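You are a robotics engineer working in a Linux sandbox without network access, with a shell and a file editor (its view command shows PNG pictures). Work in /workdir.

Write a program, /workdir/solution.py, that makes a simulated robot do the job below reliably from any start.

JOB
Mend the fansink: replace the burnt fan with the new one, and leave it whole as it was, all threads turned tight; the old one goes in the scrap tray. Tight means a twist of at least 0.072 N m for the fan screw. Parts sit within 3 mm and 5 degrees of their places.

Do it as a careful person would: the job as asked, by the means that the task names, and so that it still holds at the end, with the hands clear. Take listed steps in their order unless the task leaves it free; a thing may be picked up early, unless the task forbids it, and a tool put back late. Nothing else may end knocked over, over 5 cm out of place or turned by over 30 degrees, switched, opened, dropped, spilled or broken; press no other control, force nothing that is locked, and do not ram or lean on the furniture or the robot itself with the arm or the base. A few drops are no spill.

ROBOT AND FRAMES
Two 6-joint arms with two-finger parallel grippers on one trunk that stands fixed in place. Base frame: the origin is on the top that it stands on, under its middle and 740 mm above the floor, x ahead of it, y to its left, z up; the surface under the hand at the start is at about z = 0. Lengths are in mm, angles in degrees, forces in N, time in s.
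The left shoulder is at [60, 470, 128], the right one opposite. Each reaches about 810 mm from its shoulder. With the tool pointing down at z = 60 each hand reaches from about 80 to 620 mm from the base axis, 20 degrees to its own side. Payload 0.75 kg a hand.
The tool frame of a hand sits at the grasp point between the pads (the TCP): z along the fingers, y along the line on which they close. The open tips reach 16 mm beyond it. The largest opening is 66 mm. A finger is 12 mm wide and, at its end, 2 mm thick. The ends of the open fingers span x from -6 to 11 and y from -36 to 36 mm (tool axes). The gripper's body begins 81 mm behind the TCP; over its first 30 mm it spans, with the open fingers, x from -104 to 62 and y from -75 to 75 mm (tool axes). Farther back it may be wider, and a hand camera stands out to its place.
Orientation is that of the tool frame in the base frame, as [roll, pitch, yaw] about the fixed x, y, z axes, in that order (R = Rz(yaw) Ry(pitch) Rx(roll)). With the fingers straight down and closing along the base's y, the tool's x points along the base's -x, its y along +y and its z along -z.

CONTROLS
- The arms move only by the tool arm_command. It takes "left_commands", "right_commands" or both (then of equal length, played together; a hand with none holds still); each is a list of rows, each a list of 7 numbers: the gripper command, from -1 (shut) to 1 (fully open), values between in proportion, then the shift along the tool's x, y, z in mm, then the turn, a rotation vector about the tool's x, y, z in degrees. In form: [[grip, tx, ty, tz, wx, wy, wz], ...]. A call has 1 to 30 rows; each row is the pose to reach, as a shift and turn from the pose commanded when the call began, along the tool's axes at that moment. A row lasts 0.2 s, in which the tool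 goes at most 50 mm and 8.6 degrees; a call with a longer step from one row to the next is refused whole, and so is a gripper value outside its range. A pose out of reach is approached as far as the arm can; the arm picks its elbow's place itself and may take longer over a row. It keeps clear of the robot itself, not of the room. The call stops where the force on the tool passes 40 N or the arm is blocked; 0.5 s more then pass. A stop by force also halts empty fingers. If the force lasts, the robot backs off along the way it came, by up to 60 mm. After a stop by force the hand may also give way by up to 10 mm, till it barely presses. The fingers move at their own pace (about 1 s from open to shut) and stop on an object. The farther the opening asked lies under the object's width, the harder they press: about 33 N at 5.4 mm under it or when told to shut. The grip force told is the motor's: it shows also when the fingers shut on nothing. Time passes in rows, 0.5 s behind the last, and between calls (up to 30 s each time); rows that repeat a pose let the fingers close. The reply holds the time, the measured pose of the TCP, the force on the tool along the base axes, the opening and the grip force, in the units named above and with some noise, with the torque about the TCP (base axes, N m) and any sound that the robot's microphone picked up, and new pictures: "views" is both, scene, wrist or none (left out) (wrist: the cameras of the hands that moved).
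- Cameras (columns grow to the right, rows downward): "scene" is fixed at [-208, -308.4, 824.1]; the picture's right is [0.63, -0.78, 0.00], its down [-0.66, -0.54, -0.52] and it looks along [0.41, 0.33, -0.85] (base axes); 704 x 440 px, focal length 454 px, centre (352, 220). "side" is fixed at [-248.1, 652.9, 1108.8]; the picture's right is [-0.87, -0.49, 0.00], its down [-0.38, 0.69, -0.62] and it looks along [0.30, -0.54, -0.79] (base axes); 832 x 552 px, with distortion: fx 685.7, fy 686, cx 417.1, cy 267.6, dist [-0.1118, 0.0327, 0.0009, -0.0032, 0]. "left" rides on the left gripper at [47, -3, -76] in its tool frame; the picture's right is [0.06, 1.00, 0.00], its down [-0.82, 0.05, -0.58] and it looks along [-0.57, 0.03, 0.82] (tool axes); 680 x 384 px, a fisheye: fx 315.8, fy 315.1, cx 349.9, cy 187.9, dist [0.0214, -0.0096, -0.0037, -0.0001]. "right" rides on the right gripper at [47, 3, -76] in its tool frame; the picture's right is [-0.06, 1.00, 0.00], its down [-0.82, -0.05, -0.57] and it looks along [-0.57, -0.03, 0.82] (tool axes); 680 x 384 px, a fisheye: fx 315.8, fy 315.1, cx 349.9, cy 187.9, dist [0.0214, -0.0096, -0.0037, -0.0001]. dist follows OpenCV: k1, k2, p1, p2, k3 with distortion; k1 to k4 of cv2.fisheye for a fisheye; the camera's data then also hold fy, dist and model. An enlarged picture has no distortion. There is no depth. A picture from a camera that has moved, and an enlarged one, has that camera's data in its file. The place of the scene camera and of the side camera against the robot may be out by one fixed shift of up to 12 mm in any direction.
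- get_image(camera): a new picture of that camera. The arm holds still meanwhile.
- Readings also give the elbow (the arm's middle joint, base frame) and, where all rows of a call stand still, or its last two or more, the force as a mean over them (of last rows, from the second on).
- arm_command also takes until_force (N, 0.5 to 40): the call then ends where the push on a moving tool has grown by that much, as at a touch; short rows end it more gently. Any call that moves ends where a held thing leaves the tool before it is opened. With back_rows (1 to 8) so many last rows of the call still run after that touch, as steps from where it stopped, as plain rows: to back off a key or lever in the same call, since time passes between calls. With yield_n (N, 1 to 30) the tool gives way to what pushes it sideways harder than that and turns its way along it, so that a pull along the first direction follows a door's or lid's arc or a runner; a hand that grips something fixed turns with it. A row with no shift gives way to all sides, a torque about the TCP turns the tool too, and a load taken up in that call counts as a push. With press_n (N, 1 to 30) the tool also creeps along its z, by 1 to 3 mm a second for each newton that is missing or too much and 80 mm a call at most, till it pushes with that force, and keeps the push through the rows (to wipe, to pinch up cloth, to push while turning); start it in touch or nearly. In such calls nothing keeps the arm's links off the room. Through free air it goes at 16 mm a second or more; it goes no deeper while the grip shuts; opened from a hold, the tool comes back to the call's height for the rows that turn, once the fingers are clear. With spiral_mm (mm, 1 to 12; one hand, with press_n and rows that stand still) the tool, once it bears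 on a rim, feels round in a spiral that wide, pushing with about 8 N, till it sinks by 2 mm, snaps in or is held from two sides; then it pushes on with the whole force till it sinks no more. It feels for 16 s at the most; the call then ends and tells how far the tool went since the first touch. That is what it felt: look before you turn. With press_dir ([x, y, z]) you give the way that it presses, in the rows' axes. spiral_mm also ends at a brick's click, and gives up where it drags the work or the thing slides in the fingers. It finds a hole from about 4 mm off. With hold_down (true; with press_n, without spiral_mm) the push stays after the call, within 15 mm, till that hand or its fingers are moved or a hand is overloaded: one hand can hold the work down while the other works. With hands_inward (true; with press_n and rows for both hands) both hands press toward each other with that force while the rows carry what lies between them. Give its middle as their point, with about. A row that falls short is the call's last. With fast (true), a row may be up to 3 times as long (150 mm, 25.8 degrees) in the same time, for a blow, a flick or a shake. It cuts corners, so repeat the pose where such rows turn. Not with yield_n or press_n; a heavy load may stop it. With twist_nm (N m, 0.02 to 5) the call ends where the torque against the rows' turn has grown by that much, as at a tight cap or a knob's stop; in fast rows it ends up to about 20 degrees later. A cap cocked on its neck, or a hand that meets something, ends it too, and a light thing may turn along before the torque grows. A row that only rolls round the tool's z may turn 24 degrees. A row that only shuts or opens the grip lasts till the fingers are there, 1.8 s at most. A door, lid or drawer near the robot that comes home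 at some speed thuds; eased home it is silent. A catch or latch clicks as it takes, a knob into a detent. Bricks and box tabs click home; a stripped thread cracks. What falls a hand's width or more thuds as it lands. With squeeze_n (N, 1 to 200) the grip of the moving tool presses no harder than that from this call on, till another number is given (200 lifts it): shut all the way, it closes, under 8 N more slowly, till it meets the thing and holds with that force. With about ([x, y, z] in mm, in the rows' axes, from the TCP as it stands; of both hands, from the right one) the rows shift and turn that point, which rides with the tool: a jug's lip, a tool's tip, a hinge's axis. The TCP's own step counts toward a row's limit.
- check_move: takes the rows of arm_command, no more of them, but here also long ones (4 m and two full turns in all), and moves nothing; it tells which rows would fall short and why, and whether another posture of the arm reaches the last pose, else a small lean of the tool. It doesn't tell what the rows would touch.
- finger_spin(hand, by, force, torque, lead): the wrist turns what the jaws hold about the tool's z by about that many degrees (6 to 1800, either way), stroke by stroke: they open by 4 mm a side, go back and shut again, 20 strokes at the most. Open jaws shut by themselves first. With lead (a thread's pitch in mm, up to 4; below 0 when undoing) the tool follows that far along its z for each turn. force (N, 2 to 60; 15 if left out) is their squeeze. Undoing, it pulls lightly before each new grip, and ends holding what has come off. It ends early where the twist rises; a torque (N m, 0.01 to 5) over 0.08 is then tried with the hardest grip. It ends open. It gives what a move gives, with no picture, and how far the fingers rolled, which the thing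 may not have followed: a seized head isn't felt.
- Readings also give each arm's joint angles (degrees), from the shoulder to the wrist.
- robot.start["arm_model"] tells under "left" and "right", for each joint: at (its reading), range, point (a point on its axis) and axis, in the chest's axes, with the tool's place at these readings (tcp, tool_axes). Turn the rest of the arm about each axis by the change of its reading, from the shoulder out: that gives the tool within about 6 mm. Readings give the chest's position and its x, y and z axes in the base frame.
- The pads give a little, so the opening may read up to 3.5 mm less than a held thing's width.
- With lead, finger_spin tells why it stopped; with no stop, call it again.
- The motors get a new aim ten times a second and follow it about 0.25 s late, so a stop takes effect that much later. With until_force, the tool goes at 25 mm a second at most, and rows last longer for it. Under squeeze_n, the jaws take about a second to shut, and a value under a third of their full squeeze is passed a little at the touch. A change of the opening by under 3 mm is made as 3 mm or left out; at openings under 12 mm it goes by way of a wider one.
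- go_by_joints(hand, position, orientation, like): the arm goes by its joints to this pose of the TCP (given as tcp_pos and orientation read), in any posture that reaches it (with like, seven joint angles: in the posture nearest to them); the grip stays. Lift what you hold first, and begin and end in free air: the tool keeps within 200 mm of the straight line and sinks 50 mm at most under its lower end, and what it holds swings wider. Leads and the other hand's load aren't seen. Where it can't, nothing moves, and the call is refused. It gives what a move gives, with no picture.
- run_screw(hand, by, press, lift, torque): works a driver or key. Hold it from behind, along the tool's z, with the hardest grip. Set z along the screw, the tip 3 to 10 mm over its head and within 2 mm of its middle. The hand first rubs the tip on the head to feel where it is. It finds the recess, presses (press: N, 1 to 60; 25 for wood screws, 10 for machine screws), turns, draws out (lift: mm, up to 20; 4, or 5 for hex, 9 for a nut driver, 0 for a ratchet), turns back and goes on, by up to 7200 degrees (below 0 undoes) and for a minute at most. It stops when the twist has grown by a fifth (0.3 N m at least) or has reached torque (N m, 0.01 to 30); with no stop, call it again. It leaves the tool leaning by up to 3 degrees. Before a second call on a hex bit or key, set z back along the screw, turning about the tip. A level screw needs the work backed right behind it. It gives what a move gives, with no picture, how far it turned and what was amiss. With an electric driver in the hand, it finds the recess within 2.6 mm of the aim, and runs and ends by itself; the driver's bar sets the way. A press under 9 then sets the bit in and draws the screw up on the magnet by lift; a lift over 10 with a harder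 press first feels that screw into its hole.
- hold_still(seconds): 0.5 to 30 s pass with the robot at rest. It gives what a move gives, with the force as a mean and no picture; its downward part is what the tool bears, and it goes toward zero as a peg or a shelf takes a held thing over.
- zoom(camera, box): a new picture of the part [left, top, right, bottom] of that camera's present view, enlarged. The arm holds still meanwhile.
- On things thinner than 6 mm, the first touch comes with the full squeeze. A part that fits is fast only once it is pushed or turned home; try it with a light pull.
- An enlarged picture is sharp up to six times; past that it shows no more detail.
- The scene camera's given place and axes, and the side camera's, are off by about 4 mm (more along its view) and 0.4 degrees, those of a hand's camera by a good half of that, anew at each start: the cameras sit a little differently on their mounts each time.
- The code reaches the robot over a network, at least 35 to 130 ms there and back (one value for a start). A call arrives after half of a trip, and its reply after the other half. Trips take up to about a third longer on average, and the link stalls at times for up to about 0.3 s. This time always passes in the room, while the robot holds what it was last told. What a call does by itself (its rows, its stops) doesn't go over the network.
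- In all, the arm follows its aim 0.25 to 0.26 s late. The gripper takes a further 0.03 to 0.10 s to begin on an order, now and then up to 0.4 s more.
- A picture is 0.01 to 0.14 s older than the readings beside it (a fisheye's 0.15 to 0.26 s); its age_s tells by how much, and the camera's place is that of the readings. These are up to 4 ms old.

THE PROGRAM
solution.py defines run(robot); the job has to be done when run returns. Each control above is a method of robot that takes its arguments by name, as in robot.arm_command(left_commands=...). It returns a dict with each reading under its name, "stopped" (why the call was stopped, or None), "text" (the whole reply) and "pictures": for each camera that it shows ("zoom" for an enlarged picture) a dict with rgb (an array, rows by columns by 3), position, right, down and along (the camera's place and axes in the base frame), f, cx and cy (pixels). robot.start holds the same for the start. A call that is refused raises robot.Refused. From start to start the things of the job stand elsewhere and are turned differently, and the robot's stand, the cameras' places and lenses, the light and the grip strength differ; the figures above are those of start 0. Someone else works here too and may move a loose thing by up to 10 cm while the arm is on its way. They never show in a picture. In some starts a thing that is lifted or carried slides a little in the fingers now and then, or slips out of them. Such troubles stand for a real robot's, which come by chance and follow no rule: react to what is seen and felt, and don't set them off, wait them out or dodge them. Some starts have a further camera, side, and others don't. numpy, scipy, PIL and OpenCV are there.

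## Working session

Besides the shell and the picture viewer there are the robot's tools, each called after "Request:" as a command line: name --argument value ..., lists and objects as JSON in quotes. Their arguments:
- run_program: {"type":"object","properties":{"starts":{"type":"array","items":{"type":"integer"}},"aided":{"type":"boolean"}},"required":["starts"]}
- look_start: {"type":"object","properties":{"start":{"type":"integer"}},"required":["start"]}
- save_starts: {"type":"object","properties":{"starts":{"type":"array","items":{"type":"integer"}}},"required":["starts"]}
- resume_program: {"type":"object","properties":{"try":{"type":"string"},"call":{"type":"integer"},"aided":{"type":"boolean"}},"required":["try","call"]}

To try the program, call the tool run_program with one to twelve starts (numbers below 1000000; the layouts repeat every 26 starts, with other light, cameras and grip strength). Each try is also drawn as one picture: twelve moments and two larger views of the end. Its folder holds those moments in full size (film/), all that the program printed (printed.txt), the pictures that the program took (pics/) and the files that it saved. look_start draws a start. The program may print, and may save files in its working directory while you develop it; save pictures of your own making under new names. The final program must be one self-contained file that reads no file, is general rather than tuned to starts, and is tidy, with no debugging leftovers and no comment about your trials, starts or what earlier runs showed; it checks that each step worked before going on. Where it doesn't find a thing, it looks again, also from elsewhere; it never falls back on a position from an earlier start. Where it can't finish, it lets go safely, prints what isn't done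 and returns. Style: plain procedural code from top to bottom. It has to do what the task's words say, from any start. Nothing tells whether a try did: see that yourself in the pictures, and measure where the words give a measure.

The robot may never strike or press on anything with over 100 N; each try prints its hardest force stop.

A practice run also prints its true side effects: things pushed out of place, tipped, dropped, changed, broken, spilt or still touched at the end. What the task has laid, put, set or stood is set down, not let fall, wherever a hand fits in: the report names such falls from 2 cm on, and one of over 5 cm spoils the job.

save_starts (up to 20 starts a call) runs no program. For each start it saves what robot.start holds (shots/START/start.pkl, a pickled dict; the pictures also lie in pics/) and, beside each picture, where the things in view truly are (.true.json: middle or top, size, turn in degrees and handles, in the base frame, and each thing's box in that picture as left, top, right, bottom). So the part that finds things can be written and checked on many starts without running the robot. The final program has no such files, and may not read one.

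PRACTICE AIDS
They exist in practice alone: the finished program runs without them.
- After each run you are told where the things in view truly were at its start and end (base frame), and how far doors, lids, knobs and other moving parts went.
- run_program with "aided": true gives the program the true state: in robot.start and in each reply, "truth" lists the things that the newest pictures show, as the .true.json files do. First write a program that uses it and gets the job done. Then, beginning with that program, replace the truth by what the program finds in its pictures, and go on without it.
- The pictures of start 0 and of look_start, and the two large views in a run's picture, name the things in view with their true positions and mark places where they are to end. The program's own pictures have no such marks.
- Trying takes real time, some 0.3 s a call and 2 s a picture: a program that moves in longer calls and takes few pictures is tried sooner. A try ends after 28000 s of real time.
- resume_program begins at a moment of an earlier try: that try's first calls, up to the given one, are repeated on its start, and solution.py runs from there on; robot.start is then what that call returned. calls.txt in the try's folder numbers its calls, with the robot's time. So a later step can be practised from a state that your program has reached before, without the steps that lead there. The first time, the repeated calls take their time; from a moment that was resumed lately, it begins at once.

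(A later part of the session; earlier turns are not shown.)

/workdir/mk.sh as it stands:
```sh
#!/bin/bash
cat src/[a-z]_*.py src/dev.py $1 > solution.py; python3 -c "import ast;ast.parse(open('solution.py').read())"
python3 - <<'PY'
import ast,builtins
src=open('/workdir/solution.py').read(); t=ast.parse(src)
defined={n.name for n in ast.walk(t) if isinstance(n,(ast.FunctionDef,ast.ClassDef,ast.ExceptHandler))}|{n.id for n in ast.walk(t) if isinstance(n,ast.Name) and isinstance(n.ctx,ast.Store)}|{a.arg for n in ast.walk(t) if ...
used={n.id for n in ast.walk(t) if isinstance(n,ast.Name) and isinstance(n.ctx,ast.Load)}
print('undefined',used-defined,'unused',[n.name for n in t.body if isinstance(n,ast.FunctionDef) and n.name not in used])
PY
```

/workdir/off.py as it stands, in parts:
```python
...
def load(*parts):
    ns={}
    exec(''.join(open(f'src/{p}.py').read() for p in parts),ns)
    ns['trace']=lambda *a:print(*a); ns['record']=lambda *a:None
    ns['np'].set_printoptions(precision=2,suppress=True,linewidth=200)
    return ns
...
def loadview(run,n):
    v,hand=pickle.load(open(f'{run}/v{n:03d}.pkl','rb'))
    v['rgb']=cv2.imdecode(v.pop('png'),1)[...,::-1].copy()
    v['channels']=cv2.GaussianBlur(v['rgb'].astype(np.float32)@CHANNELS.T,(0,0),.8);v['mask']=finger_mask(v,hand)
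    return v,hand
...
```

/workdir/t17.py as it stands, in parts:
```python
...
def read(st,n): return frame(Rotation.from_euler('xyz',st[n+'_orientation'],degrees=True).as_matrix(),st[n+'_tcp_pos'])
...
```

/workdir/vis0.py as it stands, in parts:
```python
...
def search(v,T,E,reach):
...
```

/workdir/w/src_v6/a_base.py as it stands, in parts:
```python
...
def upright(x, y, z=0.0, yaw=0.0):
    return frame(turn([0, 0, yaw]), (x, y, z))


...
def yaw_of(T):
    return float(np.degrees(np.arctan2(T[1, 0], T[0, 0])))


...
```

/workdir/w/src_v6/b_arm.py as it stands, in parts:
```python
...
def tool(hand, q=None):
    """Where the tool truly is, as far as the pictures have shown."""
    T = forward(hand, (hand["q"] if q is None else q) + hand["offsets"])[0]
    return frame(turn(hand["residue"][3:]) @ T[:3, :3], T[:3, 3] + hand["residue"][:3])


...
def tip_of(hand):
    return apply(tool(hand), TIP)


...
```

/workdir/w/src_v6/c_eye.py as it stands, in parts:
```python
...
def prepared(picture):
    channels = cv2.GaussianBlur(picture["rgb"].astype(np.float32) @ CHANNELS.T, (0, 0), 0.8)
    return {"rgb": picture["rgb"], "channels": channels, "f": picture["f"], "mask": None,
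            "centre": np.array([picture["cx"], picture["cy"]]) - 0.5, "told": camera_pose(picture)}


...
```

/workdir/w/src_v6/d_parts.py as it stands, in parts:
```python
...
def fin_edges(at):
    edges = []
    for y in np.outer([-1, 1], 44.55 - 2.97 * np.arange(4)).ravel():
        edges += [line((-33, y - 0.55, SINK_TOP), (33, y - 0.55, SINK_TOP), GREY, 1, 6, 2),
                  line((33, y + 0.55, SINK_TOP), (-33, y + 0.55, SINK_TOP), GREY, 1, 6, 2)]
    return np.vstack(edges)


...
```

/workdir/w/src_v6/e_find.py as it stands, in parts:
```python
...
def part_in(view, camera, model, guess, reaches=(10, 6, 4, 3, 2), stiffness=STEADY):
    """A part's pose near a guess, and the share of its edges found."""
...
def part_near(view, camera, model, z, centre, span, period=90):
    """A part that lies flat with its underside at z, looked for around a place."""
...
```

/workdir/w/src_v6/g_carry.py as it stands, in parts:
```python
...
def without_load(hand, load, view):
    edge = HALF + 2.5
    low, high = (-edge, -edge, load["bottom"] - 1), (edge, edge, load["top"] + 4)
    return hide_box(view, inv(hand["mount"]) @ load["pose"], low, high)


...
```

View /workdir/w/a.png

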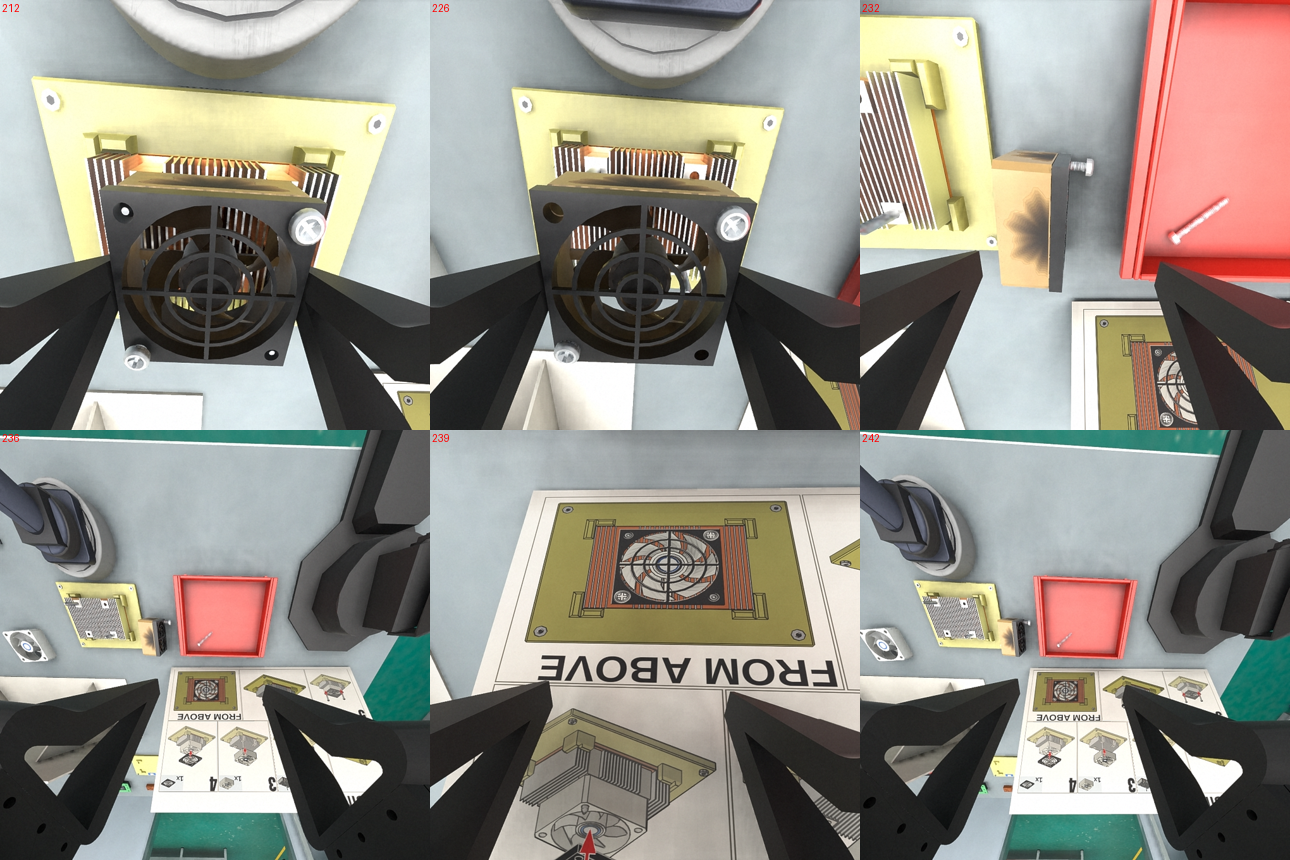

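```bash
cd /workdir; cat t67.py; for r in 058_start98 058_start99; do grep "^load" runs/$r/log.txt | cut -c1-70; echo; done; grep -h -A3 "slipped out" runs/022_start2/log.txt runs/023_start37/log.txt | grep -v "joints allow" | cut -c1-200; grep -h -B6 "slipped out" runs/022_start2/log.txt runs/023_start37/log.txt | grep "NOTE\|look" | cut -c1-100
```

```text
import glob,re,sys,numpy as np
for f in sorted(glob.glob(sys.argv[1]+'/log.txt')):
    ph=0; out=[]; first=True
    for l in open(f):
        if l.startswith('SAVE'): ph+=1
        if l.startswith('take'): first=True
        if l.startswith('load'):
            sh=float(l.split()[1]); g=np.array(re.search(r'\[(.*?)\]',l).group(1).split(),float)
            if (not first and (np.linalg.norm(g[:3])>1.0 or np.linalg.norm(g[3:])>1.5)) or sh<0.45: out.append((['','stack','fan','guard',''][ph],sh,g.round(1).tolist()))
            first=False
    if out: print(f[5:-8],out)
load 0.68 [ 0.04  0.67 -0.47 -0.11 -0.06 -0.1 ] [('w fan', 164, -176, 
load 0.75 [-0.13 -0.   -0.01 -0.04  0.1   0.03] [('w fan', 164, -176, 
load 0.74 [-0.    0.01 -0.01  0.12 -0.06  0.01] [('w fan', 164, -176, 
load 0.61 [-0.02 -0.01  0.01 -0.02  0.02 -0.02] [('w fan', 164, -176, 
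load 0.88 [-0.19 -0.43  0.1   0.07 -0.26 -0.07] [('w fan', 163, -177, 
load 0.86 [ 0.01 -0.01  0.02  0.06 -0.    0.02] [('w fan', 112, -2, 86
load 0.86 [ 0.01 -0.    0.   -0.03 -0.02 -0.01] [('w fan', 110, 0, 83,
load 0.83 [ 0.02  0.01 -0.04 -0.04  0.06  0.  ] [('w fan', 110, 0, 51,
load 0.75 [ 0.24 -0.31 -0.11  0.14  0.02 -0.14] [('w fan', 110, -1, 51
load 0.81 [-0.03 -0.01  0.02 -0.11 -0.15 -0.03] [('w fan', 110, -1, 51
load 0.85 [-0.01 -0.01  0.01 -0.05 -0.   -0.01] [('w fan', 110, -1, 51
load 0.72 [ 0.06  0.05 -0.13  0.07  0.32  0.07] [('w fan', 110, -1, 51

load 0.68 [-0.17  0.12 -0.15 -0.1  -0.18 -0.17] [('w fan', 142, -141, 
load 0.68 [ 0.02  0.01 -0.02  0.07  0.01  0.02] [('w fan', 142, -141, 
load 0.66 [ 0.02 -0.02 -0.02 -0.04  0.02 -0.03] [('w fan', 142, -141, 
load 0.56 [-0.02  0.08 -0.04  0.56  0.12 -0.01] [('w fan', 142, -141, 
load 0.94 [ 0.04  0.11 -0.11  0.57  0.05 -0.05] [('w fan', 142, -141, 
load 0.88 [-0.08 -0.05  0.03  0.19 -0.04  0.03] [('w fan', 109, -1, 89
load 0.88 [ 0.01  0.    0.02 -0.03  0.02  0.  ] [('w fan', 110, -1, 83
load 0.79 [-0.05  0.05  0.05 -0.02 -0.08  0.03] [('w fan', 110, -1, 51
load 0.6 [-0.18 -0.54 -0.29  0.31 -0.15  0.01] [('w fan', 110, -1, 51,
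load 0.79 [ 0.08 -0.01  0.15 -0.23 -0.16  0.02] [('w fan', 110, -1, 51
load 0.75 [ 0.   -0.01  0.02 -0.04 -0.07 -0.02] [('w fan', 110, -1, 51
load 0.67 [ 0.06  0.04 -0.16  0.02  0.41  0.08] [('w fan', 110, 0, 51,

LOST a part slipped out of the fingers
--
LOST a part slipped out of the fingers
NOTE t 326.3 right tip [  91.26 -292.74   12.08] w 59.0 None ["right joints allow a turn about the t
look 28 t 326.3 right tip [  91.26 -292.74   12.08] facing -140.06 w 59.0
NOTE t 329.5 right tip [  91.08 -293.84   62.84] w 0.0 stopped in row 5 (right hand): the held thing
NOTE t 333.5 right tip [106.82  -7.43  83.46] w 0.0 None ["right joints allow a turn about the tool'
NOTE t 321.9 right tip [ 111.64 -269.64   14.04] w 59.1 None ["right joints allow a turn about the t
look 28 t 321.9 right tip [ 111.64 -269.54   14.14] facing 36.64 w 59.1
NOTE t 325.1 right tip [ 111.18 -271.15   97.45] w 59.1 None ["right joints allow a turn about the t
NOTE t 332.7 right tip [ 149.91 -104.82   95.53] w 0.0 stopped in row 30 (right hand): the held thin
```

```bash
cd /workdir; grep -v "None \[\"\(left\|right\) joints allow" runs/058_start95/log.txt | grep -v settle | grep -B8 -A6 "force on the tool\|by force\|blocked" | cut -c1-220 | head -40; cat drop.sh; cat src/h_driver.py
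```

```text
set down [ 0.7   2.98 -0.48  0.39 -0.06  0.11] [-1.3 -4.6 21.5]
look 23 t 283.9 left tip [  5.31 198.04  94.29] facing -179.96 w 65.9
closely guard_edges 0.95 [  3.6  195.46  29.2 ] -2.2
SAVE s2.pkl t 288.6
look 24 t 291.8 right tip [108.6   -3.04  95.22] facing -179.53 w 15.9
locate 1.0 [ 0.2  -0.26 -0.1  -0.16  0.1  -0.04] tip in jig [-1.07 -1.57 95.11]
look 25 t 297.8 right tip [ 121.32 -224.85  300.43] facing 179.7 w 65.9
seek new fan 0.89 [ 171.93 -153.79    6.6 ] 63.42
NOTE t 302.1 right tip [ 180.27 -140.65  148.  ] w 65.9 stopped in row 8 (right hand): the force on the tool passed its limit at 51 N (the readings are from after the stop); the commanded pose is now the measured one ["r
look 26 t 302.1 right tip [ 178.75 -141.84  148.56] facing 178.72 w 65.9
closely fan_edges 1.0 [ 172.26 -152.89    1.13] 63.41
flat True
ring 1.0
blades [0.0, 0.0, 0.06, 0.97]
plan 243.41 0 -26.59
#!/bin/bash
echo "DROP = ($1, $2, 0, $3)" > w/drop.py; ./mk.sh "w/st.py w/drop.py x11.py"


# ---------------------------------------------------------------- the screwdriver

TWIST = 0.18                           # N m: well over what counts as tight, well under what the thread bears
BITE = 0.07                            # N m: the bit has caught the recess
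BEARING = 6.0                          # N on the bit
GRIP_AT = 77.0                         # the fingers' ends over the driver's tip
DRIVER_FACING = 210.0                  # with this facing the fingers close on two flats
CARRY_AT = GRIP_AT + 115


def caps_in(hand, view):
    return [blob[:2] for blob in blobs(view, eye(hand, view), HANDLE_TOP - 4, is_red, 300) if blob[2] < 1500]


def find_driver(hand):
    """The pose of the screwdriver that stands in its rack."""
    for pose in lookouts(hand):
        travel(hand, pose)
        for cap in caps_in(hand, look(hand, WIDE_BOX)):
            if norm(cap - pose[:2, 3]) > 250 or cap[0] > FREE_UP_TO - 100:
                continue
            travel(hand, pointing_down((*cap, HANDLE_TOP + 35), DRIVER_FACING))
            view = look(hand)
            fits = [part_in(view, eye(hand, view), driver_edges, upright(x, y, HANDLE_TOP - DRIVER_LENGTH, yaw),
                            (16, 10, 6, 4, 3, 2), FREE) for x, y in caps_in(hand, view) for yaw in (0, -20, 20)]
            standing, share = max(fits, key=lambda f: f[1], default=(None, 0))
            trace("driver", share, None if standing is None else (standing[:3, 3], rotvec(standing)))
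            if share > 0.7:
                return standing
    raise Trouble("the screwdriver was not found")


def see_standing(hand, standing):
    view = look(hand)
    standing, share = part_in(view, eye(hand, view), driver_edges, standing, (20, 14, 9, 6, 4, 3, 2), FREE)
    trace("standing", share, standing[:3, 3], rotvec(standing))
    if share < 0.55 or standing[2, 2] < np.cos(np.radians(5)):
        raise Trouble("the screwdriver does not stand in its rack")
    return standing


def driver_in(view, mount, guess):
    """The held driver's pose in the tool frame, near a guess, and the share of its edges found."""
    fits = [fit(dict(view, mask=None), inv(mount) @ frame(turn([0, tilt, 0]), (0, 0, slid)) @ guess,
                held_driver_edges, (20, 14, 9, 6, 4, 3, 2, 2)) for slid in (0, -4, 4, 8, 14) for tilt in (0, -4, 4)]
    return max(((mount @ T, share) for T, share in fits if (mount @ T)[2, 3] > GRIP_AT + 7),
               key=lambda f: f[1], default=(guess, 0.0))


def see_driver(hand, driver):
    """Measure how the driver sits in the fingers. Gives the view with the driver left out."""
    for _ in range(3):
        view = look(hand)
        if not 24 < hand["width"] < 31:
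            raise Trouble("the screwdriver slipped out of the fingers")
        driver["pose"], share = driver_in(view, hand["mount"], driver["pose"])
        trace("held driver", share, driver["pose"][:3, 3], driver["pose"][:3, 2], yaw_of(driver["pose"]))
        if share > 0.45:
            T = inv(hand["mount"]) @ driver["pose"]
            return hide_box(hide_box(view, T, (-16, -17, 58), (16, 17, DRIVER_LENGTH)), T, (-3, -3, 0), (3, 3, 58))
    raise Trouble("the screwdriver cannot be made out in the fingers")


def bit_of(hand, driver):
    return apply(tool(hand), driver["pose"][:3, 3])


def driver_at(driver, bit, facing):
    """The tool's pose that stands the held driver upright with its tip at a point."""
    return upright(*bit, facing - yaw_of(inv(driver["pose"]))) @ inv(driver["pose"])


def steer_bit(hand, driver, bit, facing, **limits):
    return settle(hand, driver_at(driver, bit, facing), driver["pose"][:3, 3], **limits)


def take_driver(hand):
    """Draw the screwdriver out of its rack. Gives its pose in the tool frame and what leads back to its hole."""
    roll(hand, OPENING)
    standing = find_driver(hand)
    for height in (DRIVER_LENGTH + 10, GRIP_AT + 8):
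        move(hand, standing @ pointing_down((0, 0, height), DRIVER_FACING), step=10)
        standing = see_standing(hand, standing)
    settle(hand, standing @ pointing_down((0, 0, GRIP_AT), DRIVER_FACING), across=0.5, height=1.0, angle=0.5)
    roll(hand, 0)
    driver = {"pose": inv(tool(hand)) @ standing}
    see_driver(hand, driver)
    driver["hole"] = apply(tool(hand) @ driver["pose"], (0, 0, HOLE_DEPTH))
    driver["taken"] = hand["q"], tool(hand)
    steer_bit(hand, driver, driver["hole"] + [0, 0, 6], facing_of(hand), across=1.0, height=2.5, pace=4.0, tries=5)
    rise(hand, CARRY_AT)
    return driver


def put_driver_back(hand, driver):
    """Stand the screwdriver in its hole, turned as it was."""
    rise(hand, CARRY_AT)
    see_driver(hand, driver)
    anchor(hand, *driver["taken"], learn=False)
    hole, facing = driver["hole"], yaw_of(driver["taken"][1])
    beside = turn([0, 0, facing]) @ [-6, 0, 14]
    for _ in range(5):
        travel(hand, driver_at(driver, hole + beside, facing), step=20)
        view = see_driver(hand, driver)
        seen, share = part_in(view, eye(hand, view), hole_edges, upright(*hole), (10, 6, 4, 2), SEATED)
        trace("hole", share, seen[:3, 3] - hole)
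        if share > 0.6:
            hole = seen[:3, 3]
        steer_bit(hand, driver, hole + [0, 0, 3], facing, across=0.6, height=1.2)
        before = driver["pose"]
        see_driver(hand, driver)
        if norm(gap(before, driver["pose"])) > 1.5:
            continue
        steer_bit(hand, driver, hole - [0, 0, 8], facing, across=0.8, height=1.5, pace=2.5, tries=4)
        see_driver(hand, driver)
        trace("in hole", bit_of(hand, driver) - hole, hand["force"])
        if bit_of(hand, driver)[2] < hole[2] - 5:
            steer_bit(hand, driver, hole - [0, 0, HOLE_DEPTH], facing, across=1.0, height=1.5, pace=4.0, tries=4)
            trace("down hole", bit_of(hand, driver) - hole, hand["force"])
            standing = tool(hand) @ driver["pose"]
            roll(hand, OPENING)
            rise(hand, HANDLE_TOP + 15, step=8)
            see_standing(hand, standing)
            return
    raise Trouble("the screwdriver does not go back into its rack")


def aim_at_screw(hand, driver, jig, corner, facing):
    """Bring the driver's tip just over a screw. Gives the top of its head, or None."""
    top = apply(jig, (*corner, GUARD_TOP + HEAD_HEIGHT))
    travel(hand, driver_at(driver, top + [0, 0, 16], facing), step=20)
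    for attempt in range(6):
        view = see_driver(hand, driver)
        if norm(driver["pose"][:2, 3]) > 4.5:          # too far off the axis on which the wrist rolls
            return None
        if not locate(hand, jig, view, steady=attempt > 0):
            continue
        place = jig @ upright(0, 0, FAN_TOP)
        guard, share = part_in(view, eye(hand, view), guard_edges, place, (8, 5, 3, 2, 2), SEATED)
        top = apply(guard, (*corner, GUARD_HEIGHT + HEAD_HEIGHT))
        miss = top + [0, 0, 4] - bit_of(hand, driver)
        trace("aim", share, miss)
        if share > 0.45 and norm(miss[:2]) < 1.0 and abs(miss[2]) < 2:
            return top
        steer_bit(hand, driver, top + [0, 0, 4], facing, across=0.5, height=1.0)
    return None


def bear_on_bit(hand, driver, top):
    """Press the bit into a head. The shoulder does it, for the elbow would push it sideways as well."""
    for depth in (13.5, 16, 18.5, 21):
        aim = hand["q"] + hand["slack"]
        T, J = forward(hand, aim)
        aim[1:3] = hand["q"][1:3] - np.array([bit_of(hand, driver)[2] - top[2] + depth, 1.5]) / J[2, 1:3]
        command(hand, [row(hand, inv(T) @ forward(hand, aim)[0])] * 3)
        hand["slack"] = aim - hand["q"]
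        trace("bear", depth, bit_of(hand, driver) - top, hand["force"], float(hand["force"] @ J[:3, 1] / J[2, 1]))
        if hand["force"] @ J[:3, 1] / J[2, 1] > BEARING:
            return


def turn_until(hand, twist):
    """Roll clockwise, by a good quarter turn at most. Tells whether the twist was reached."""
    aim = hand["q"] + hand["slack"]
    steps = np.arange(3.5, np.clip(facing_of(hand) - FACINGS[0], 4, 106), 3.5)
    stopped = command(hand, [row(hand, upright(0, 0, 0, by)) for by in steps], twist_nm=twist)["stopped"]
    hand["slack"] = np.zeros(6) if stopped else (aim - hand["q"]) * [1, 1, 1, 1, 1, 0]
    trace("turn", twist, str(stopped)[:18], facing_of(hand))
    return "torque" in (stopped or "")


def twist_tight(hand, driver, top):
    """Turn until the bit bites, then to the full twist. Tells whether that came twice at nearly the same angle."""
    facings = []
    for twist in (BITE, TWIST, TWIST):
        bear_on_bit(hand, driver, top)
        if not turn_until(hand, twist):
            return False
        facings.append(facing_of(hand))
    return facings[1] - facings[2] < 15


def drive_tight(hand, driver, jig, corner):
    """Tighten a screw. Tells whether the twist was reached with the bit in its recess."""
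    facing = 265 if corner[1] > 0 else 235
    for _ in range(4):
        top = aim_at_screw(hand, driver, jig, corner, facing)
        if top is None:
            return False
        steer_bit(hand, driver, top - [0, 0, 0.5], facing, across=0.6, height=1.0, pace=2.0, tries=5)
        tight = twist_tight(hand, driver, top)
        see_driver(hand, driver)
        off = bit_of(hand, driver) - top
        trace("driven", tight, facing_of(hand), off, truths("fan screw"))
        steer_bit(hand, driver, top + [0, 0, 6], facing_of(hand), across=1.5, height=2.5, angle=2.0, tries=3)
        rise(hand, tip_of(hand)[2] + 12, step=6)
        if tight and norm(off[:2]) < 2.5 and -6 < off[2] < -1.5:
            return True
    return False
```

```bash
cd /workdir; ls shots | tr '\n' ' '; python3 - <<'E'
import json,glob
rows={}
for d in sorted(glob.glob('shots/*'),key=lambda s:int(s.split('/')[-1])):
    T={}
    for f in glob.glob(d+'/**/*.true.json',recursive=True):
        j=json.load(open(f))
        for t in (j if isinstance(j,list) else j.get('things',[])):
            T.setdefault(t['name'],t)
    g=lambda n:(list(map(int,(T[n].get('centre') or T[n].get('top'))))[:2],int(T[n]['yaw'])) if n in T else None
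    print(d[6:],g('cold plate leaflet'),g('fansink leaflet'),'fan',g('new fan'),'tray',g('scrap tray'),'drv',g('short cross screwdriver'))
print(T['cold plate leaflet'],T['fansink leaflet'],T.get('fan screw'))
E
```

```text
0 1 10 11 12 13 16 17 19 2 21 22 23 24 25 26 3 31 4 6 67 7 8 9 0 ([347, -264], 93) ([378, 196], -91) fan ([69, -186], -91) tray ([139, 225], -114) drv ([-10, -283], -90)
1 ([346, -258], 90) ([363, 201], -97) fan ([99, -233], 16) tray ([104, 216], -53) drv ([-10, -283], -90)
2 ([336, -210], 90) ([339, 281], -75) fan ([107, -288], -47) tray ([96, 246], -92) drv ([-10, -233], -90)
3 ([336, -210], 90) ([290, 296], -93) fan ([150, -161], 67) tray ([25, 174], -74) drv None
4 ([336, -210], 90) ([340, 294], -74) fan ([127, -157], 129) tray ([81, 203], -89) drv None
6 ([336, -210], 90) ([330, 289], -101) fan ([99, -296], 6) tray ([54, 206], -81) drv None
7 ([336, -210], 90) ([276, 320], -96) fan ([162, -193], -78) tray ([22, 255], -102) drv None
8 ([342, -212], 91) ([347, 253], -75) fan ([91, -159], -95) tray ([48, 204], -112) drv ([-10, -233], -90)
9 ([336, -210], 90) ([306, 337], -80) fan ([127, -178], -139) tray ([8, 173], -80) drv None
10 ([349, -267], 93) ([303, 244], -94) fan ([134, -285], -27) tray ([72, 170], -60) drv ([-10, -283], -90)
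11 ([336, -210], 90) ([298, 258], -93) fan ([114, -269], 38) tray ([60, 229], -112) drv ([-10, -233], -90)
12 ([336, -210], 90) ([291, 347], -101) fan ([165, -188], 69) tray ([30, 239], -103) drv ([-10, -233], -90)
13 ([336, -210], 90) ([338, 247], -80) fan ([112, -232], -136) tray ([13, 253], -91) drv ([-10, -233], -90)
16 ([336, -210], 90) ([317, 307], -111) fan ([134, -119], -91) tray ([30, 204], -91) drv ([-10, -233], -90)
17 ([336, -210], 90) ([298, 317], -96) fan ([176, -150], -115) tray ([2, 195], -87) drv None
19 ([336, -210], 90) ([316, 294], -74) fan ([67, -248], -16) tray ([45, 205], -65) drv None
21 ([336, -210], 90) ([340, 233], -88) fan ([142, -141], -59) tray ([5, 248], -85) drv ([-10, -233], -90)
22 ([336, -210], 90) ([306, 294], -84) fan ([124, -143], -119) tray ([49, 245], -68) drv None
23 ([336, -210], 90) ([281, 286], -91) fan ([153, -171], 82) tray ([52, 222], -128) drv None
24 ([336, -210], 90) ([352, 264], -85) fan ([85, -207], -65) tray ([76, 191], -81) drv ([-10, -233], -90)
25 ([336, -210], 90) ([365, 296], -96) fan ([161, -246], 130) tray ([129, 219], -84) drv None
26 ([347, -264], 92) ([378, 196], -91) fan ([69, -186], -91) tray ([139, 225], -114) drv ([-10, -283], -90)
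31 ([336, -210], 90) ([381, 242], -88) fan ([117, -168], 112) tray ([59, 185], -97) drv ([-10, -233], -90)
67 ([336, -210], 90) ([284, 320], -97) fan ([95, -197], -79) tray ([7, 257], -106) drv ([-10, -233], -90)
{'name': 'cold plate leaflet', 'centre': [336.0, -210.0, 133.0], 'size': [420.0, 193.0, 265.0], 'yaw': 90.0, 'tilt': 0, 'foot_top_z': [0.0, 265.0], 'box': [316, 38, 470, 246]} {'name': 'fansink leaflet', 'centre': [284.0, 320.0, 133.0], 'size': [420.0, 193.0, 265.0], 'yaw': -97.0, 'tilt': 0, 'foot_top_z': [0.0, 265.0], 'box': [119, 178, 382, 472]} None
```

View /workdir/runs/058_start95/film/11_807s.png

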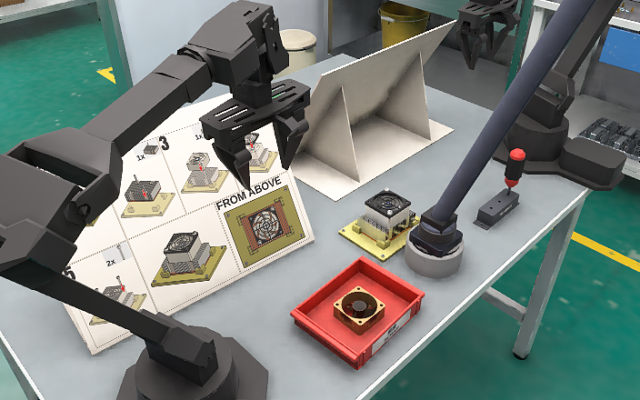

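```bash
cd /workdir; python3 t67.py 'runs/0*_start*' | cut -c1-230 | head -30; echo; python3 - <<'E'
import glob,re,numpy as np
n=0;st=set()
for f in sorted(glob.glob('runs/0*/log.txt')):
    L=open(f).read()
    if 'SAVE s2' in L or 'set down' in L: n+=1; st.add(f.split('start')[1].split('/')[0])
    if int(f[5:8])<44: continue
    P=[np.array(re.search(r'\[(.*?)\]',l).group(1).split(),float) for l in L.split('\n') if l.startswith('held driver') and float(l.split()[2])>0.45]
    if P:
        d=[(k,(b-a).round(1).tolist()) for k,(a,b) in enumerate(zip(P,P[1:])) if abs(b[2]-a[2])>1.8]
        if d: print(f[5:-8],d[:4])
print(n,len(st))
E
grep -h "seek guard" runs/*/log.txt | cut -c1-60 | head
```

```text
023_start41 [('fan', 0.71, [0.7, 0.1, -0.8, -0.0, 1.0, -0.0])]
032_start41 [('', 0.84, [0.5, -0.1, 6.5, 0.4, 1.5, -0.3])]
036_start41 [('', 0.84, [0.3, -0.1, 4.3, 0.2, 1.4, 0.4])]
037_start52 [('fan', 0.84, [-0.0, 0.1, 4.7, -0.2, 0.1, -0.1])]
055_start80 [('fan', 0.85, [0.0, -0.1, 3.2, 0.1, 0.5, -0.1])]
056_start2 [('fan', 0.9, [0.2, -0.1, 6.2, 0.1, 1.0, 0.0])]
056_start37 [('fan', 0.87, [0.2, 0.0, 4.3, -0.1, 0.5, -0.1])]
056_start41 [('fan', 0.82, [0.1, -0.1, 2.6, 0.2, 0.5, -0.3])]

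050_start51 [(15, [-0.1, -0.8, 3.8]), (16, [-0.7, 0.2, -4.5]), (23, [1.1, -0.5, 2.0]), (24, [-0.7, 0.1, -4.2])]
051_start51 [(9, [1.0, -1.9, 2.7])]
053_start51 [(13, [1.8, -0.1, 3.6])]
054_start51 [(3, [1.5, 0.7, 3.2]), (10, [-0.4, 1.2, -1.9]), (25, [2.1, 0.3, 3.1])]
055_start80 [(7, [2.4, 0.5, 4.1])]
056_start2 [(0, [-0.7, 2.3, 2.4]), (3, [2.2, -1.0, 3.8])]
056_start37 [(0, [2.0, 0.6, 3.3])]
056_start41 [(0, [-0.3, 1.5, 6.3])]
056_start52 [(0, [2.9, 0.1, 4.5])]
64 55
```

Request:
resume_program --try "057_start99" --call 176 --aided true

```text
start 99: the program ran to its end; ended at 255 s after 1 calls; force stops 0; side effects: fc burnt is still touched; picture: runs/063_start99/film.png
truly, at the start (base frame, mm): server heat sink middle [110.0, 0.0, 39.0], turned -90.0 degrees; new fan middle [142.0, -141.0, 13.0], turned -59.0 degrees; finger guard middle [110.0, 0.0, 66.0], turned -90.0 degrees; burnt fan middle [110.0, 0.0, 51.0], turned -90.0 degrees; scrap tray top [5.0, 248.0, 4.0], turned -85.0 degrees; fansink leaflet middle [341.0, 231.0, 133.0], turned -89.0 degrees; cold plate leaflet middle [336.0, -210.0, 133.0], turned 90.0 degrees; hex driver middle [602.0, 340.0, 69.0], turned 90.0 degrees; copper base plate middle [580.0, -160.0, 9.0], turned 90.0 degrees; hose fitting middle [615.0, 224.0, 23.0], turned 90.0 degrees; manifold block middle [580.0, -305.0, 8.0], turned 90.0 degrees; fibre gasket middle [685.0, -160.0, 18.0], turned 90.0 degrees; scrap tray middle [5.0, 248.0, 18.0], turned -85.0 degrees; short cross screwdriver middle [-10.0, -233.0, 69.0], turned -90.0 degrees; skived fin insert middle [695.0, -25.0, 7.0], turned 90.0 degrees; skived fin insert middle [695.0, 50.0, 7.0], turned 90.0 degrees
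truly, at the end (base frame, mm): server heat sink middle [110.0, 0.0, 39.0], turned -90.0 degrees; new fan middle [142.0, -141.0, 13.0], turned -59.0 degrees; finger guard middle [110.0, 1.0, 87.0], turned -90.0 degrees; fan screw middle [86.0, 25.0, 74.0], turned 144.0 degrees; fan screw middle [134.0, -24.0, 75.0], turned 153.0 degrees; burnt fan middle [109.0, 1.0, 71.0], turned -90.0 degrees; scrap tray top [5.0, 248.0, 4.0], turned -85.0 degrees; short cross screwdriver middle [-10.0, -233.0, 69.0], turned -90.0 degrees; scrap tray middle [5.0, 248.0, 18.0], turned -85.0 degrees; cold plate leaflet middle [336.0, -210.0, 133.0], turned 90.0 degrees; fansink leaflet middle [341.0, 231.0, 133.0], turned -89.0 degrees
{'time': 255.3, 'stopped': None, 'left_tcp_pos': [109.2, 3.6, 88.1], 'left_orientation': [-179.3, -3.1, -177.0], 'left_contact_force': [0.0, -3.9, -8.4], 'left_wrist_torque': [-0.36, -0.19, 0.01], 'left_gripper_width': 59.2}
[('t sink', [110.0, 0.0, 39.0], -90.0, 0), (' guard', [110.0, 1.0, 87.0], -90.0, 1), (' screw', [86.0, 25.0, 74.0], 144.0, 1), (' screw', [134.0, -24.0, 75.0], 153.0, 1), ('nt fan', [109.0, 1.0, 71.0], -90.0, 1)]
```

Request:
resume_program --try "057_start98" --call 193 --aided true

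```text
start 98: the program ran to its end; ended at 279 s after 1 calls; force stops 0; side effects: none; picture: runs/064_start98/film.png
truly, at the start (base frame, mm): server heat sink middle [110.0, 0.0, 39.0], turned -90.0 degrees; new fan middle [164.0, -176.0, 13.0], turned -175.0 degrees; finger guard middle [110.0, 0.0, 66.0], turned -90.0 degrees; fan screw middle [134.0, -25.0, 54.0], turned -90.0 degrees; burnt fan middle [110.0, 0.0, 51.0], turned -90.0 degrees; scrap tray top [108.0, 237.0, 4.0], turned -90.0 degrees; cold plate leaflet middle [336.0, -210.0, 133.0], turned 90.0 degrees; fansink leaflet middle [298.0, 331.0, 133.0], turned -89.0 degrees; copper base plate middle [580.0, -160.0, 9.0], turned 90.0 degrees; manifold block middle [580.0, -305.0, 8.0], turned 90.0 degrees; scrap tray middle [108.0, 237.0, 18.0], turned -90.0 degrees; dust cap middle [535.0, 171.0, 10.0], turned 90.0 degrees; dust cap middle [535.0, 229.0, 10.0], turned 90.0 degrees; fibre gasket middle [685.0, -160.0, 18.0], turned 90.0 degrees; hex driver middle [602.0, 340.0, 69.0], turned 90.0 degrees; hose fitting middle [615.0, 176.0, 23.0], turned 90.0 degrees
truly, at the end (base frame, mm): server heat sink middle [110.0, 0.0, 39.0], turned -90.0 degrees; new fan middle [164.0, -176.0, 13.0], turned -175.0 degrees; finger guard middle [138.0, 112.0, 30.0], turned 94.0 degrees; fan screw middle [113.0, 110.0, 5.0], turned 176.0 degrees; fan screw middle [143.0, 200.0, 7.0], turned 37.0 degrees; burnt fan middle [137.0, 96.0, 30.0], turned 106.0 degrees; scrap tray top [108.0, 237.0, 4.0], turned -90.0 degrees; scrap tray middle [108.0, 237.0, 18.0], turned -90.0 degrees; short cross screwdriver middle [-10.0, -233.0, 69.0], turned -90.0 degrees; fansink leaflet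 middle [298.0, 331.0, 133.0], turned -89.0 degrees; cold plate leaflet middle [336.0, -210.0, 133.0], turned 90.0 degrees; dust cap middle [535.0, 171.0, 10.0], turned 90.0 degrees; dust cap middle [535.0, 229.0, 10.0], turned 90.0 degrees
{'time': 278.4, 'stopped': 'stopped in row 6 (left hand): the held thing left the tool; the commanded pose is now the measured one', 'left_tcp_pos': [135.6, 121.9, 116.7], 'left_orientation': [-179.3, -2.8, -178.5], 'left_contact_force': [-2.4, 8.0, -2.0], 'left_wrist_torque': [-0.23, -0.09, 0.03], 'left_gripper_width': 0.0}
[('t sink', [110.0, 0.0, 39.0], -90.0, 0), (' guard', [138.0, 112.0, 30.0], 94.0, 90), (' screw', [113.0, 110.0, 5.0], 176.0, 90), (' screw', [143.0, 200.0, 7.0], 37.0, 86), ('nt fan', [137.0, 96.0, 30.0], 106.0, 90)]
```

```bash
cd /workdir; cat off.py | head -40; cat > t91.py <<'E'
from off import *
import json,glob
from PIL import Image
def pic(f):
    j=json.load(open(f[:-4]+'.json')); j['rgb']=np.array(Image.open(f).convert('RGB')); v=prepared(j); v['mask']=np.zeros(v['rgb'].shape[:2],np.uint8); return v
for f in ['057_start99/pics/219','057_start98/pics/236','057_start98/pics/242']:
    v=pic('runs/'+f+'_zoom.png'); cam=v['told']
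    for z in (2,27,63):
        T,s=part_near(v,cam,guard_edges,z,cam[:2,3]+[47,0],210); print(f,z,round(s,2),T[:3,3].round())
for f in ['057_start99/pics/243','057_start99/pics/259','057_start99/pics/263','057_start98/pics/226']:
    v=pic('runs/'+f+'_zoom.png'); cam=v['told']
    z=cam[2,3]-80
    G,s=part_near(v,cam,guard_edges,z,cam[:2,3]+[47,0],30)
    G,s=part_in(v,cam,guard_edges,G,stiffness=HANGING)
    print(f,round(s,2),[round(part_in(v,cam,fin_edges,G@upright(0,0,-FAN_TOP-d),(4,3,2),SEATED)[1],2) for d in (0,1.5,3)])
E
python3 t91.py
```

```text
import pickle,glob,os,sys
def load(*parts):
    ns={}
    exec(''.join(open(f'src/{p}.py').read() for p in parts),ns)
    ns['trace']=lambda *a:print(*a); ns['record']=lambda *a:None
    ns['np'].set_printoptions(precision=2,suppress=True,linewidth=200)
    return ns
globals().update(load(*[os.path.basename(f)[:-3] for f in sorted(glob.glob('src/[a-z]_*.py'))]))
def loadview(run,n):
    v,hand=pickle.load(open(f'{run}/v{n:03d}.pkl','rb'))
    v['rgb']=cv2.imdecode(v.pop('png'),1)[...,::-1].copy()
    v['channels']=cv2.GaussianBlur(v['rgb'].astype(np.float32)@CHANNELS.T,(0,0),.8);v['mask']=finger_mask(v,hand)
    return v,hand
def draw(v,s=1.5,fits=None):
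    im=cv2.resize(v['rgb'][...,::-1],None,fx=s,fy=s,interpolation=cv2.INTER_CUBIC)
    for T,E,good in fits or [v['last_fit']]:
        for u,g in zip(pixels(v,apply(T,E[:,:3])),good):
            cv2.circle(im,tuple(np.round(((u+.5)*s-.5)*16).astype(int).tolist()),20,(0,220,0) if g else (0,0,255),-1,cv2.LINE_AA,4)
    return im
057_start99/pics/219 2 0.52 [ 95.   3. -22.]
057_start99/pics/219 27 0.4 [80. 32. 27.]
057_start99/pics/219 63 0.54 [92. 13. 45.]
057_start98/pics/236 2 0.76 [242. 202.   2.]
057_start98/pics/236 27 0.76 [241. 202.   4.]
057_start98/pics/236 63 0.59 [92. 43. 60.]
057_start98/pics/242 2 0.76 [242. 203.  -1.]
057_start98/pics/242 27 0.73 [239. 203.   7.]
057_start98/pics/242 63 0.45 [111. 144.  74.]
057_start99/pics/243 0.57 [0.2, 0.2, 0.27]
057_start99/pics/259 0.56 [0.22, 0.2, 0.19]
057_start99/pics/263 0.6 [0.19, 0.14, 0.26]
057_start98/pics/226 0.2 [0.11, 0.09, 0.08]
```

```bash
cd /workdir; cat > t91.py <<'E'
from off import *
import json,glob
from PIL import Image
def pic(f):
    j=json.load(open(f[:-4]+'.json')); j['rgb']=np.array(Image.open(f).convert('RGB')); v=prepared(j); v['mask']=np.zeros(v['rgb'].shape[:2],np.uint8); return v
n=[int(l.split()[1]) for l in open('runs/058_start99/log.txt') if l.startswith('look') and 'left' in l and float(l.split()[-1])<60][:2]
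for k in n:
  v0,hand=loadview('runs/058_start99',k); 
  G0=part_near(v0,eye(hand,v0),guard_edges,tip_of(hand)[2]+12,tip_of(hand)[:2],15)[0]; G0=G0@upright(0,0,0,-90*round(yaw_of(G0)/90))
  L=inv(tool(hand))@G0
  G,s=part_in(v0,hand['mount'],guard_edges,L,stiffness=HANGING)
  print(k,round(s,2),[round(part_in(v0,hand['mount'],fin_edges,G@upright(0,0,-FAN_TOP-d),(4,3,2),SEATED)[1],2) for d in (0,1.5,3)])
for f in ['057_start99/pics/243','057_start99/pics/259','057_start99/pics/263']:
    v=pic('runs/'+f+'_zoom.png'); v['mask']=v0['mask']
    G,s=part_in(v,hand['mount'],guard_edges,L,(20,14,9,6,4,3,2),stiffness=HANGING)
    print(f,round(s,2),[round(part_in(v,hand['mount'],fin_edges,G@upright(0,0,-FAN_TOP-d),(4,3,2),SEATED)[1],2) for d in (0,1.5,3)],
      [round(part_in(v,hand['mount'],fin_edges,G@upright(0,0,-FAN_TOP-d),(6,4,3,2),HANGING)[1],2) for d in (0,1.5,3)])
import glob
for run in sorted(glob.glob('runs/05[56]_*')):
  n=[int(l.split()[1]) for l in open(run+'/log.txt') if l.startswith('look') and 'left' in l and float(l.split()[-1])<60][1]
  v,hand=loadview(run,n)
  G0=part_near(v,eye(hand,v),guard_edges,tip_of(hand)[2]+12,tip_of(hand)[:2],15)[0]; G0=G0@upright(0,0,0,-90*round(yaw_of(G0)/90))
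  G,s=part_in(v,eye(hand,v),guard_edges,G0,stiffness=HANGING)
  print(run[5:],round(s,2),[round(part_in(v,eye(hand,v),fin_edges,G@upright(0,0,-FAN_TOP-d),(4,3,2),SEATED)[1],2) for d in (0,1.5,3)],end=' | ')
E
python3 t91.py
```

```text
20 0.67 [0.42, 0.27, 0.24]
21 0.68 [0.08, 0.08, 0.11]
057_start99/pics/243 0.64 [0.37, 0.25, 0.22] [0.34, 0.33, 0.27]
057_start99/pics/259 0.6 [0.21, 0.24, 0.32] [0.25, 0.29, 0.29]
057_start99/pics/263 0.59 [0.23, 0.26, 0.37] [0.27, 0.35, 0.35]
055_start75 0.72 [0.12, 0.13, 0.13] | 055_start76 0.73 [0.08, 0.12, 0.13] | 055_start77 0.75 [0.15, 0.13, 0.11] | 055_start79 0.71 [0.11, 0.11, 0.17] | 055_start80 0.73 [0.14, 0.13, 0.1] | 055_start81 0.73 [0.18, 0.13, 0.15] | 055_start82 0.71 [0.15, 0.16, 0.15] | 055_start83 0.7 [0.11, 0.14, 0.11] | 055_start84 0.73 [0.11, 0.12, 0.12] | 055_start85 0.68 [0.13, 0.1, 0.12] | 056_start2 0.73 [0.13, 0.13, 0.13] | 056_start37 0.7 [0.1, 0.11, 0.12] | 056_start41 0.69 [0.13, 0.1, 0.14] | 056_start52 0.75 [0.16, 0.12, 0.13] | 056_start86 0.72 [0.11, 0.11, 0.1] | 056_start87 0.71 [0.17, 0.13, 0.13] | 056_start88 0.69 [0.13, 0.14, 0.14] | 056_start89 0.72 [0.12, 0.12, 0.12] | 
```

```bash
cd /workdir; cat > t91.py <<'E'
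from off import *
import json,glob
from PIL import Image
def pic(f):
    j=json.load(open(f[:-4]+'.json')); j['rgb']=np.array(Image.open(f).convert('RGB')); v=prepared(j); return v
def test(v,hand,L):
    G,s=part_in(v,hand['mount'],guard_edges,L,(20,14,9,6,4,3,2),stiffness=HANGING)
    load={'pose':G,'bottom':-25,'top':7}; w=without_load(hand,load,v)
    return round(s,2),[round(part_in(w,hand['mount'],fin_edges,G@upright(0,0,-FAN_TOP-d),(4,3,2),SEATED)[1],2) for d in (0,1.5,3)]
def get(run,i):
  n=[int(l.split()[1]) for l in open(run+'/log.txt') if l.startswith('look') and 'left' in l and float(l.split()[-1])<60][i]
  v,hand=loadview(run,n)
  G0=part_near(v,eye(hand,v),guard_edges,tip_of(hand)[2]+12,tip_of(hand)[:2],15)[0]; G0=G0@upright(0,0,0,-90*round(yaw_of(G0)/90))
  return v,hand,inv(tool(hand))@G0
v0,hand,L=get('runs/058_start99',0)
for f in ['057_start99/pics/243','057_start99/pics/259','057_start99/pics/263']:
    v=pic('runs/'+f+'_zoom.png'); v['mask']=v0['mask']; print(f,test(v,hand,L))
for run in sorted(glob.glob('runs/05[568]_*')):
  print(run[5:],test(*get(run,0))[1],test(*get(run,1))[1])
E
python3 t91.py
```

```text
057_start99/pics/243 (0.62, [0.0, 0.0, 0.0])
057_start99/pics/259 (0.63, [0.0, 0.0, 0.0])
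057_start99/pics/263 (0.61, [0.0, 0.0, 0.0])
055_start75 [0.0, 0.0, 0.0] [0.0, 0.0, 0.0]
055_start76 [0.0, 0.0, 0.0] [0.0, 0.0, 0.0]
055_start77 [0.0, 0.0, 0.0] [0.0, 0.0, 0.0]
055_start79 [0.0, 0.0, 0.0] [0.0, 0.0, 0.0]
055_start80 [0.0, 0.0, 0.0] [0.0, 0.0, 0.0]
055_start81 [0.0, 0.0, 0.0] [0.0, 0.0, 0.0]
055_start82 [0.0, 0.0, 0.0] [0.0, 0.0, 0.0]
055_start83 [0.0, 0.0, 0.0] [0.0, 0.0, 0.0]
055_start84 [0.0, 0.0, 0.0] [0.0, 0.0, 0.0]
055_start85 [0.0, 0.0, 0.0] [0.0, 0.0, 0.0]
056_start2 [0.0, 0.0, 0.0] [0.0, 0.0, 0.0]
056_start37 [0.0, 0.0, 0.0] [0.0, 0.0, 0.0]
056_start41 [0.0, 0.0, 0.0] [0.0, 0.0, 0.0]
056_start52 [0.0, 0.0, 0.0] [0.0, 0.0, 0.0]
056_start86 [0.0, 0.0, 0.0] [0.0, 0.0, 0.0]
056_start87 [0.0, 0.0, 0.0] [0.0, 0.0, 0.0]
056_start88 [0.0, 0.0, 0.0] [0.0, 0.0, 0.0]
056_start89 [0.0, 0.0, 0.0] [0.0, 0.0, 0.0]
058_start95 [0.5, 0.0, 0.0] [0.0, 0.0, 0.0]
058_start98 [0.0, 0.0, 0.0] [0.0, 0.0, 0.0]
058_start99 [0.0, 0.0, 0.0] [0.0, 0.0, 0.0]
```

```bash
cd /workdir; sed -i 's/GREY, 1, 6, 2)/GREY, 1, 2, 1)/g' src/d_parts.py; grep -n "GREY, 1, 2, 1" src/d_parts.py; python3 t91.py | cut -c1-80 | awk 'NR<=3||NR%3==0'
```

```text
33:        edges += [line((-33, y - 0.55, SINK_TOP), (33, y - 0.55, SINK_TOP), GREY, 1, 2, 1),
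34:                  line((33, y + 0.55, SINK_TOP), (-33, y + 0.55, SINK_TOP), GREY, 1, 2, 1)]
057_start99/pics/243 (0.62, [0.62, 0.43, 0.35])
057_start99/pics/259 (0.63, [0.08, 0.32, 0.57])
057_start99/pics/263 (0.61, [0.08, 0.22, 0.58])
055_start77 [1.0, 0.57, 0.63] [0.2, 0.14, 0.1]
055_start81 [1.0, 0.57, 0.6] [0.21, 0.2, 0.15]
055_start84 [0.83, 0.53, 0.61] [0.14, 0.14, 0.21]
056_start37 [0.93, 0.55, 0.57] [0.16, 0.14, 0.13]
056_start86 [0.75, 0.56, 0.62] [0.12, 0.12, 0.14]
056_start89 [1.0, 0.48, 0.55] [0.09, 0.14, 0.1]
058_start99 [0.62, 0.35, 0.08] [0.13, 0.11, 0.16]
```

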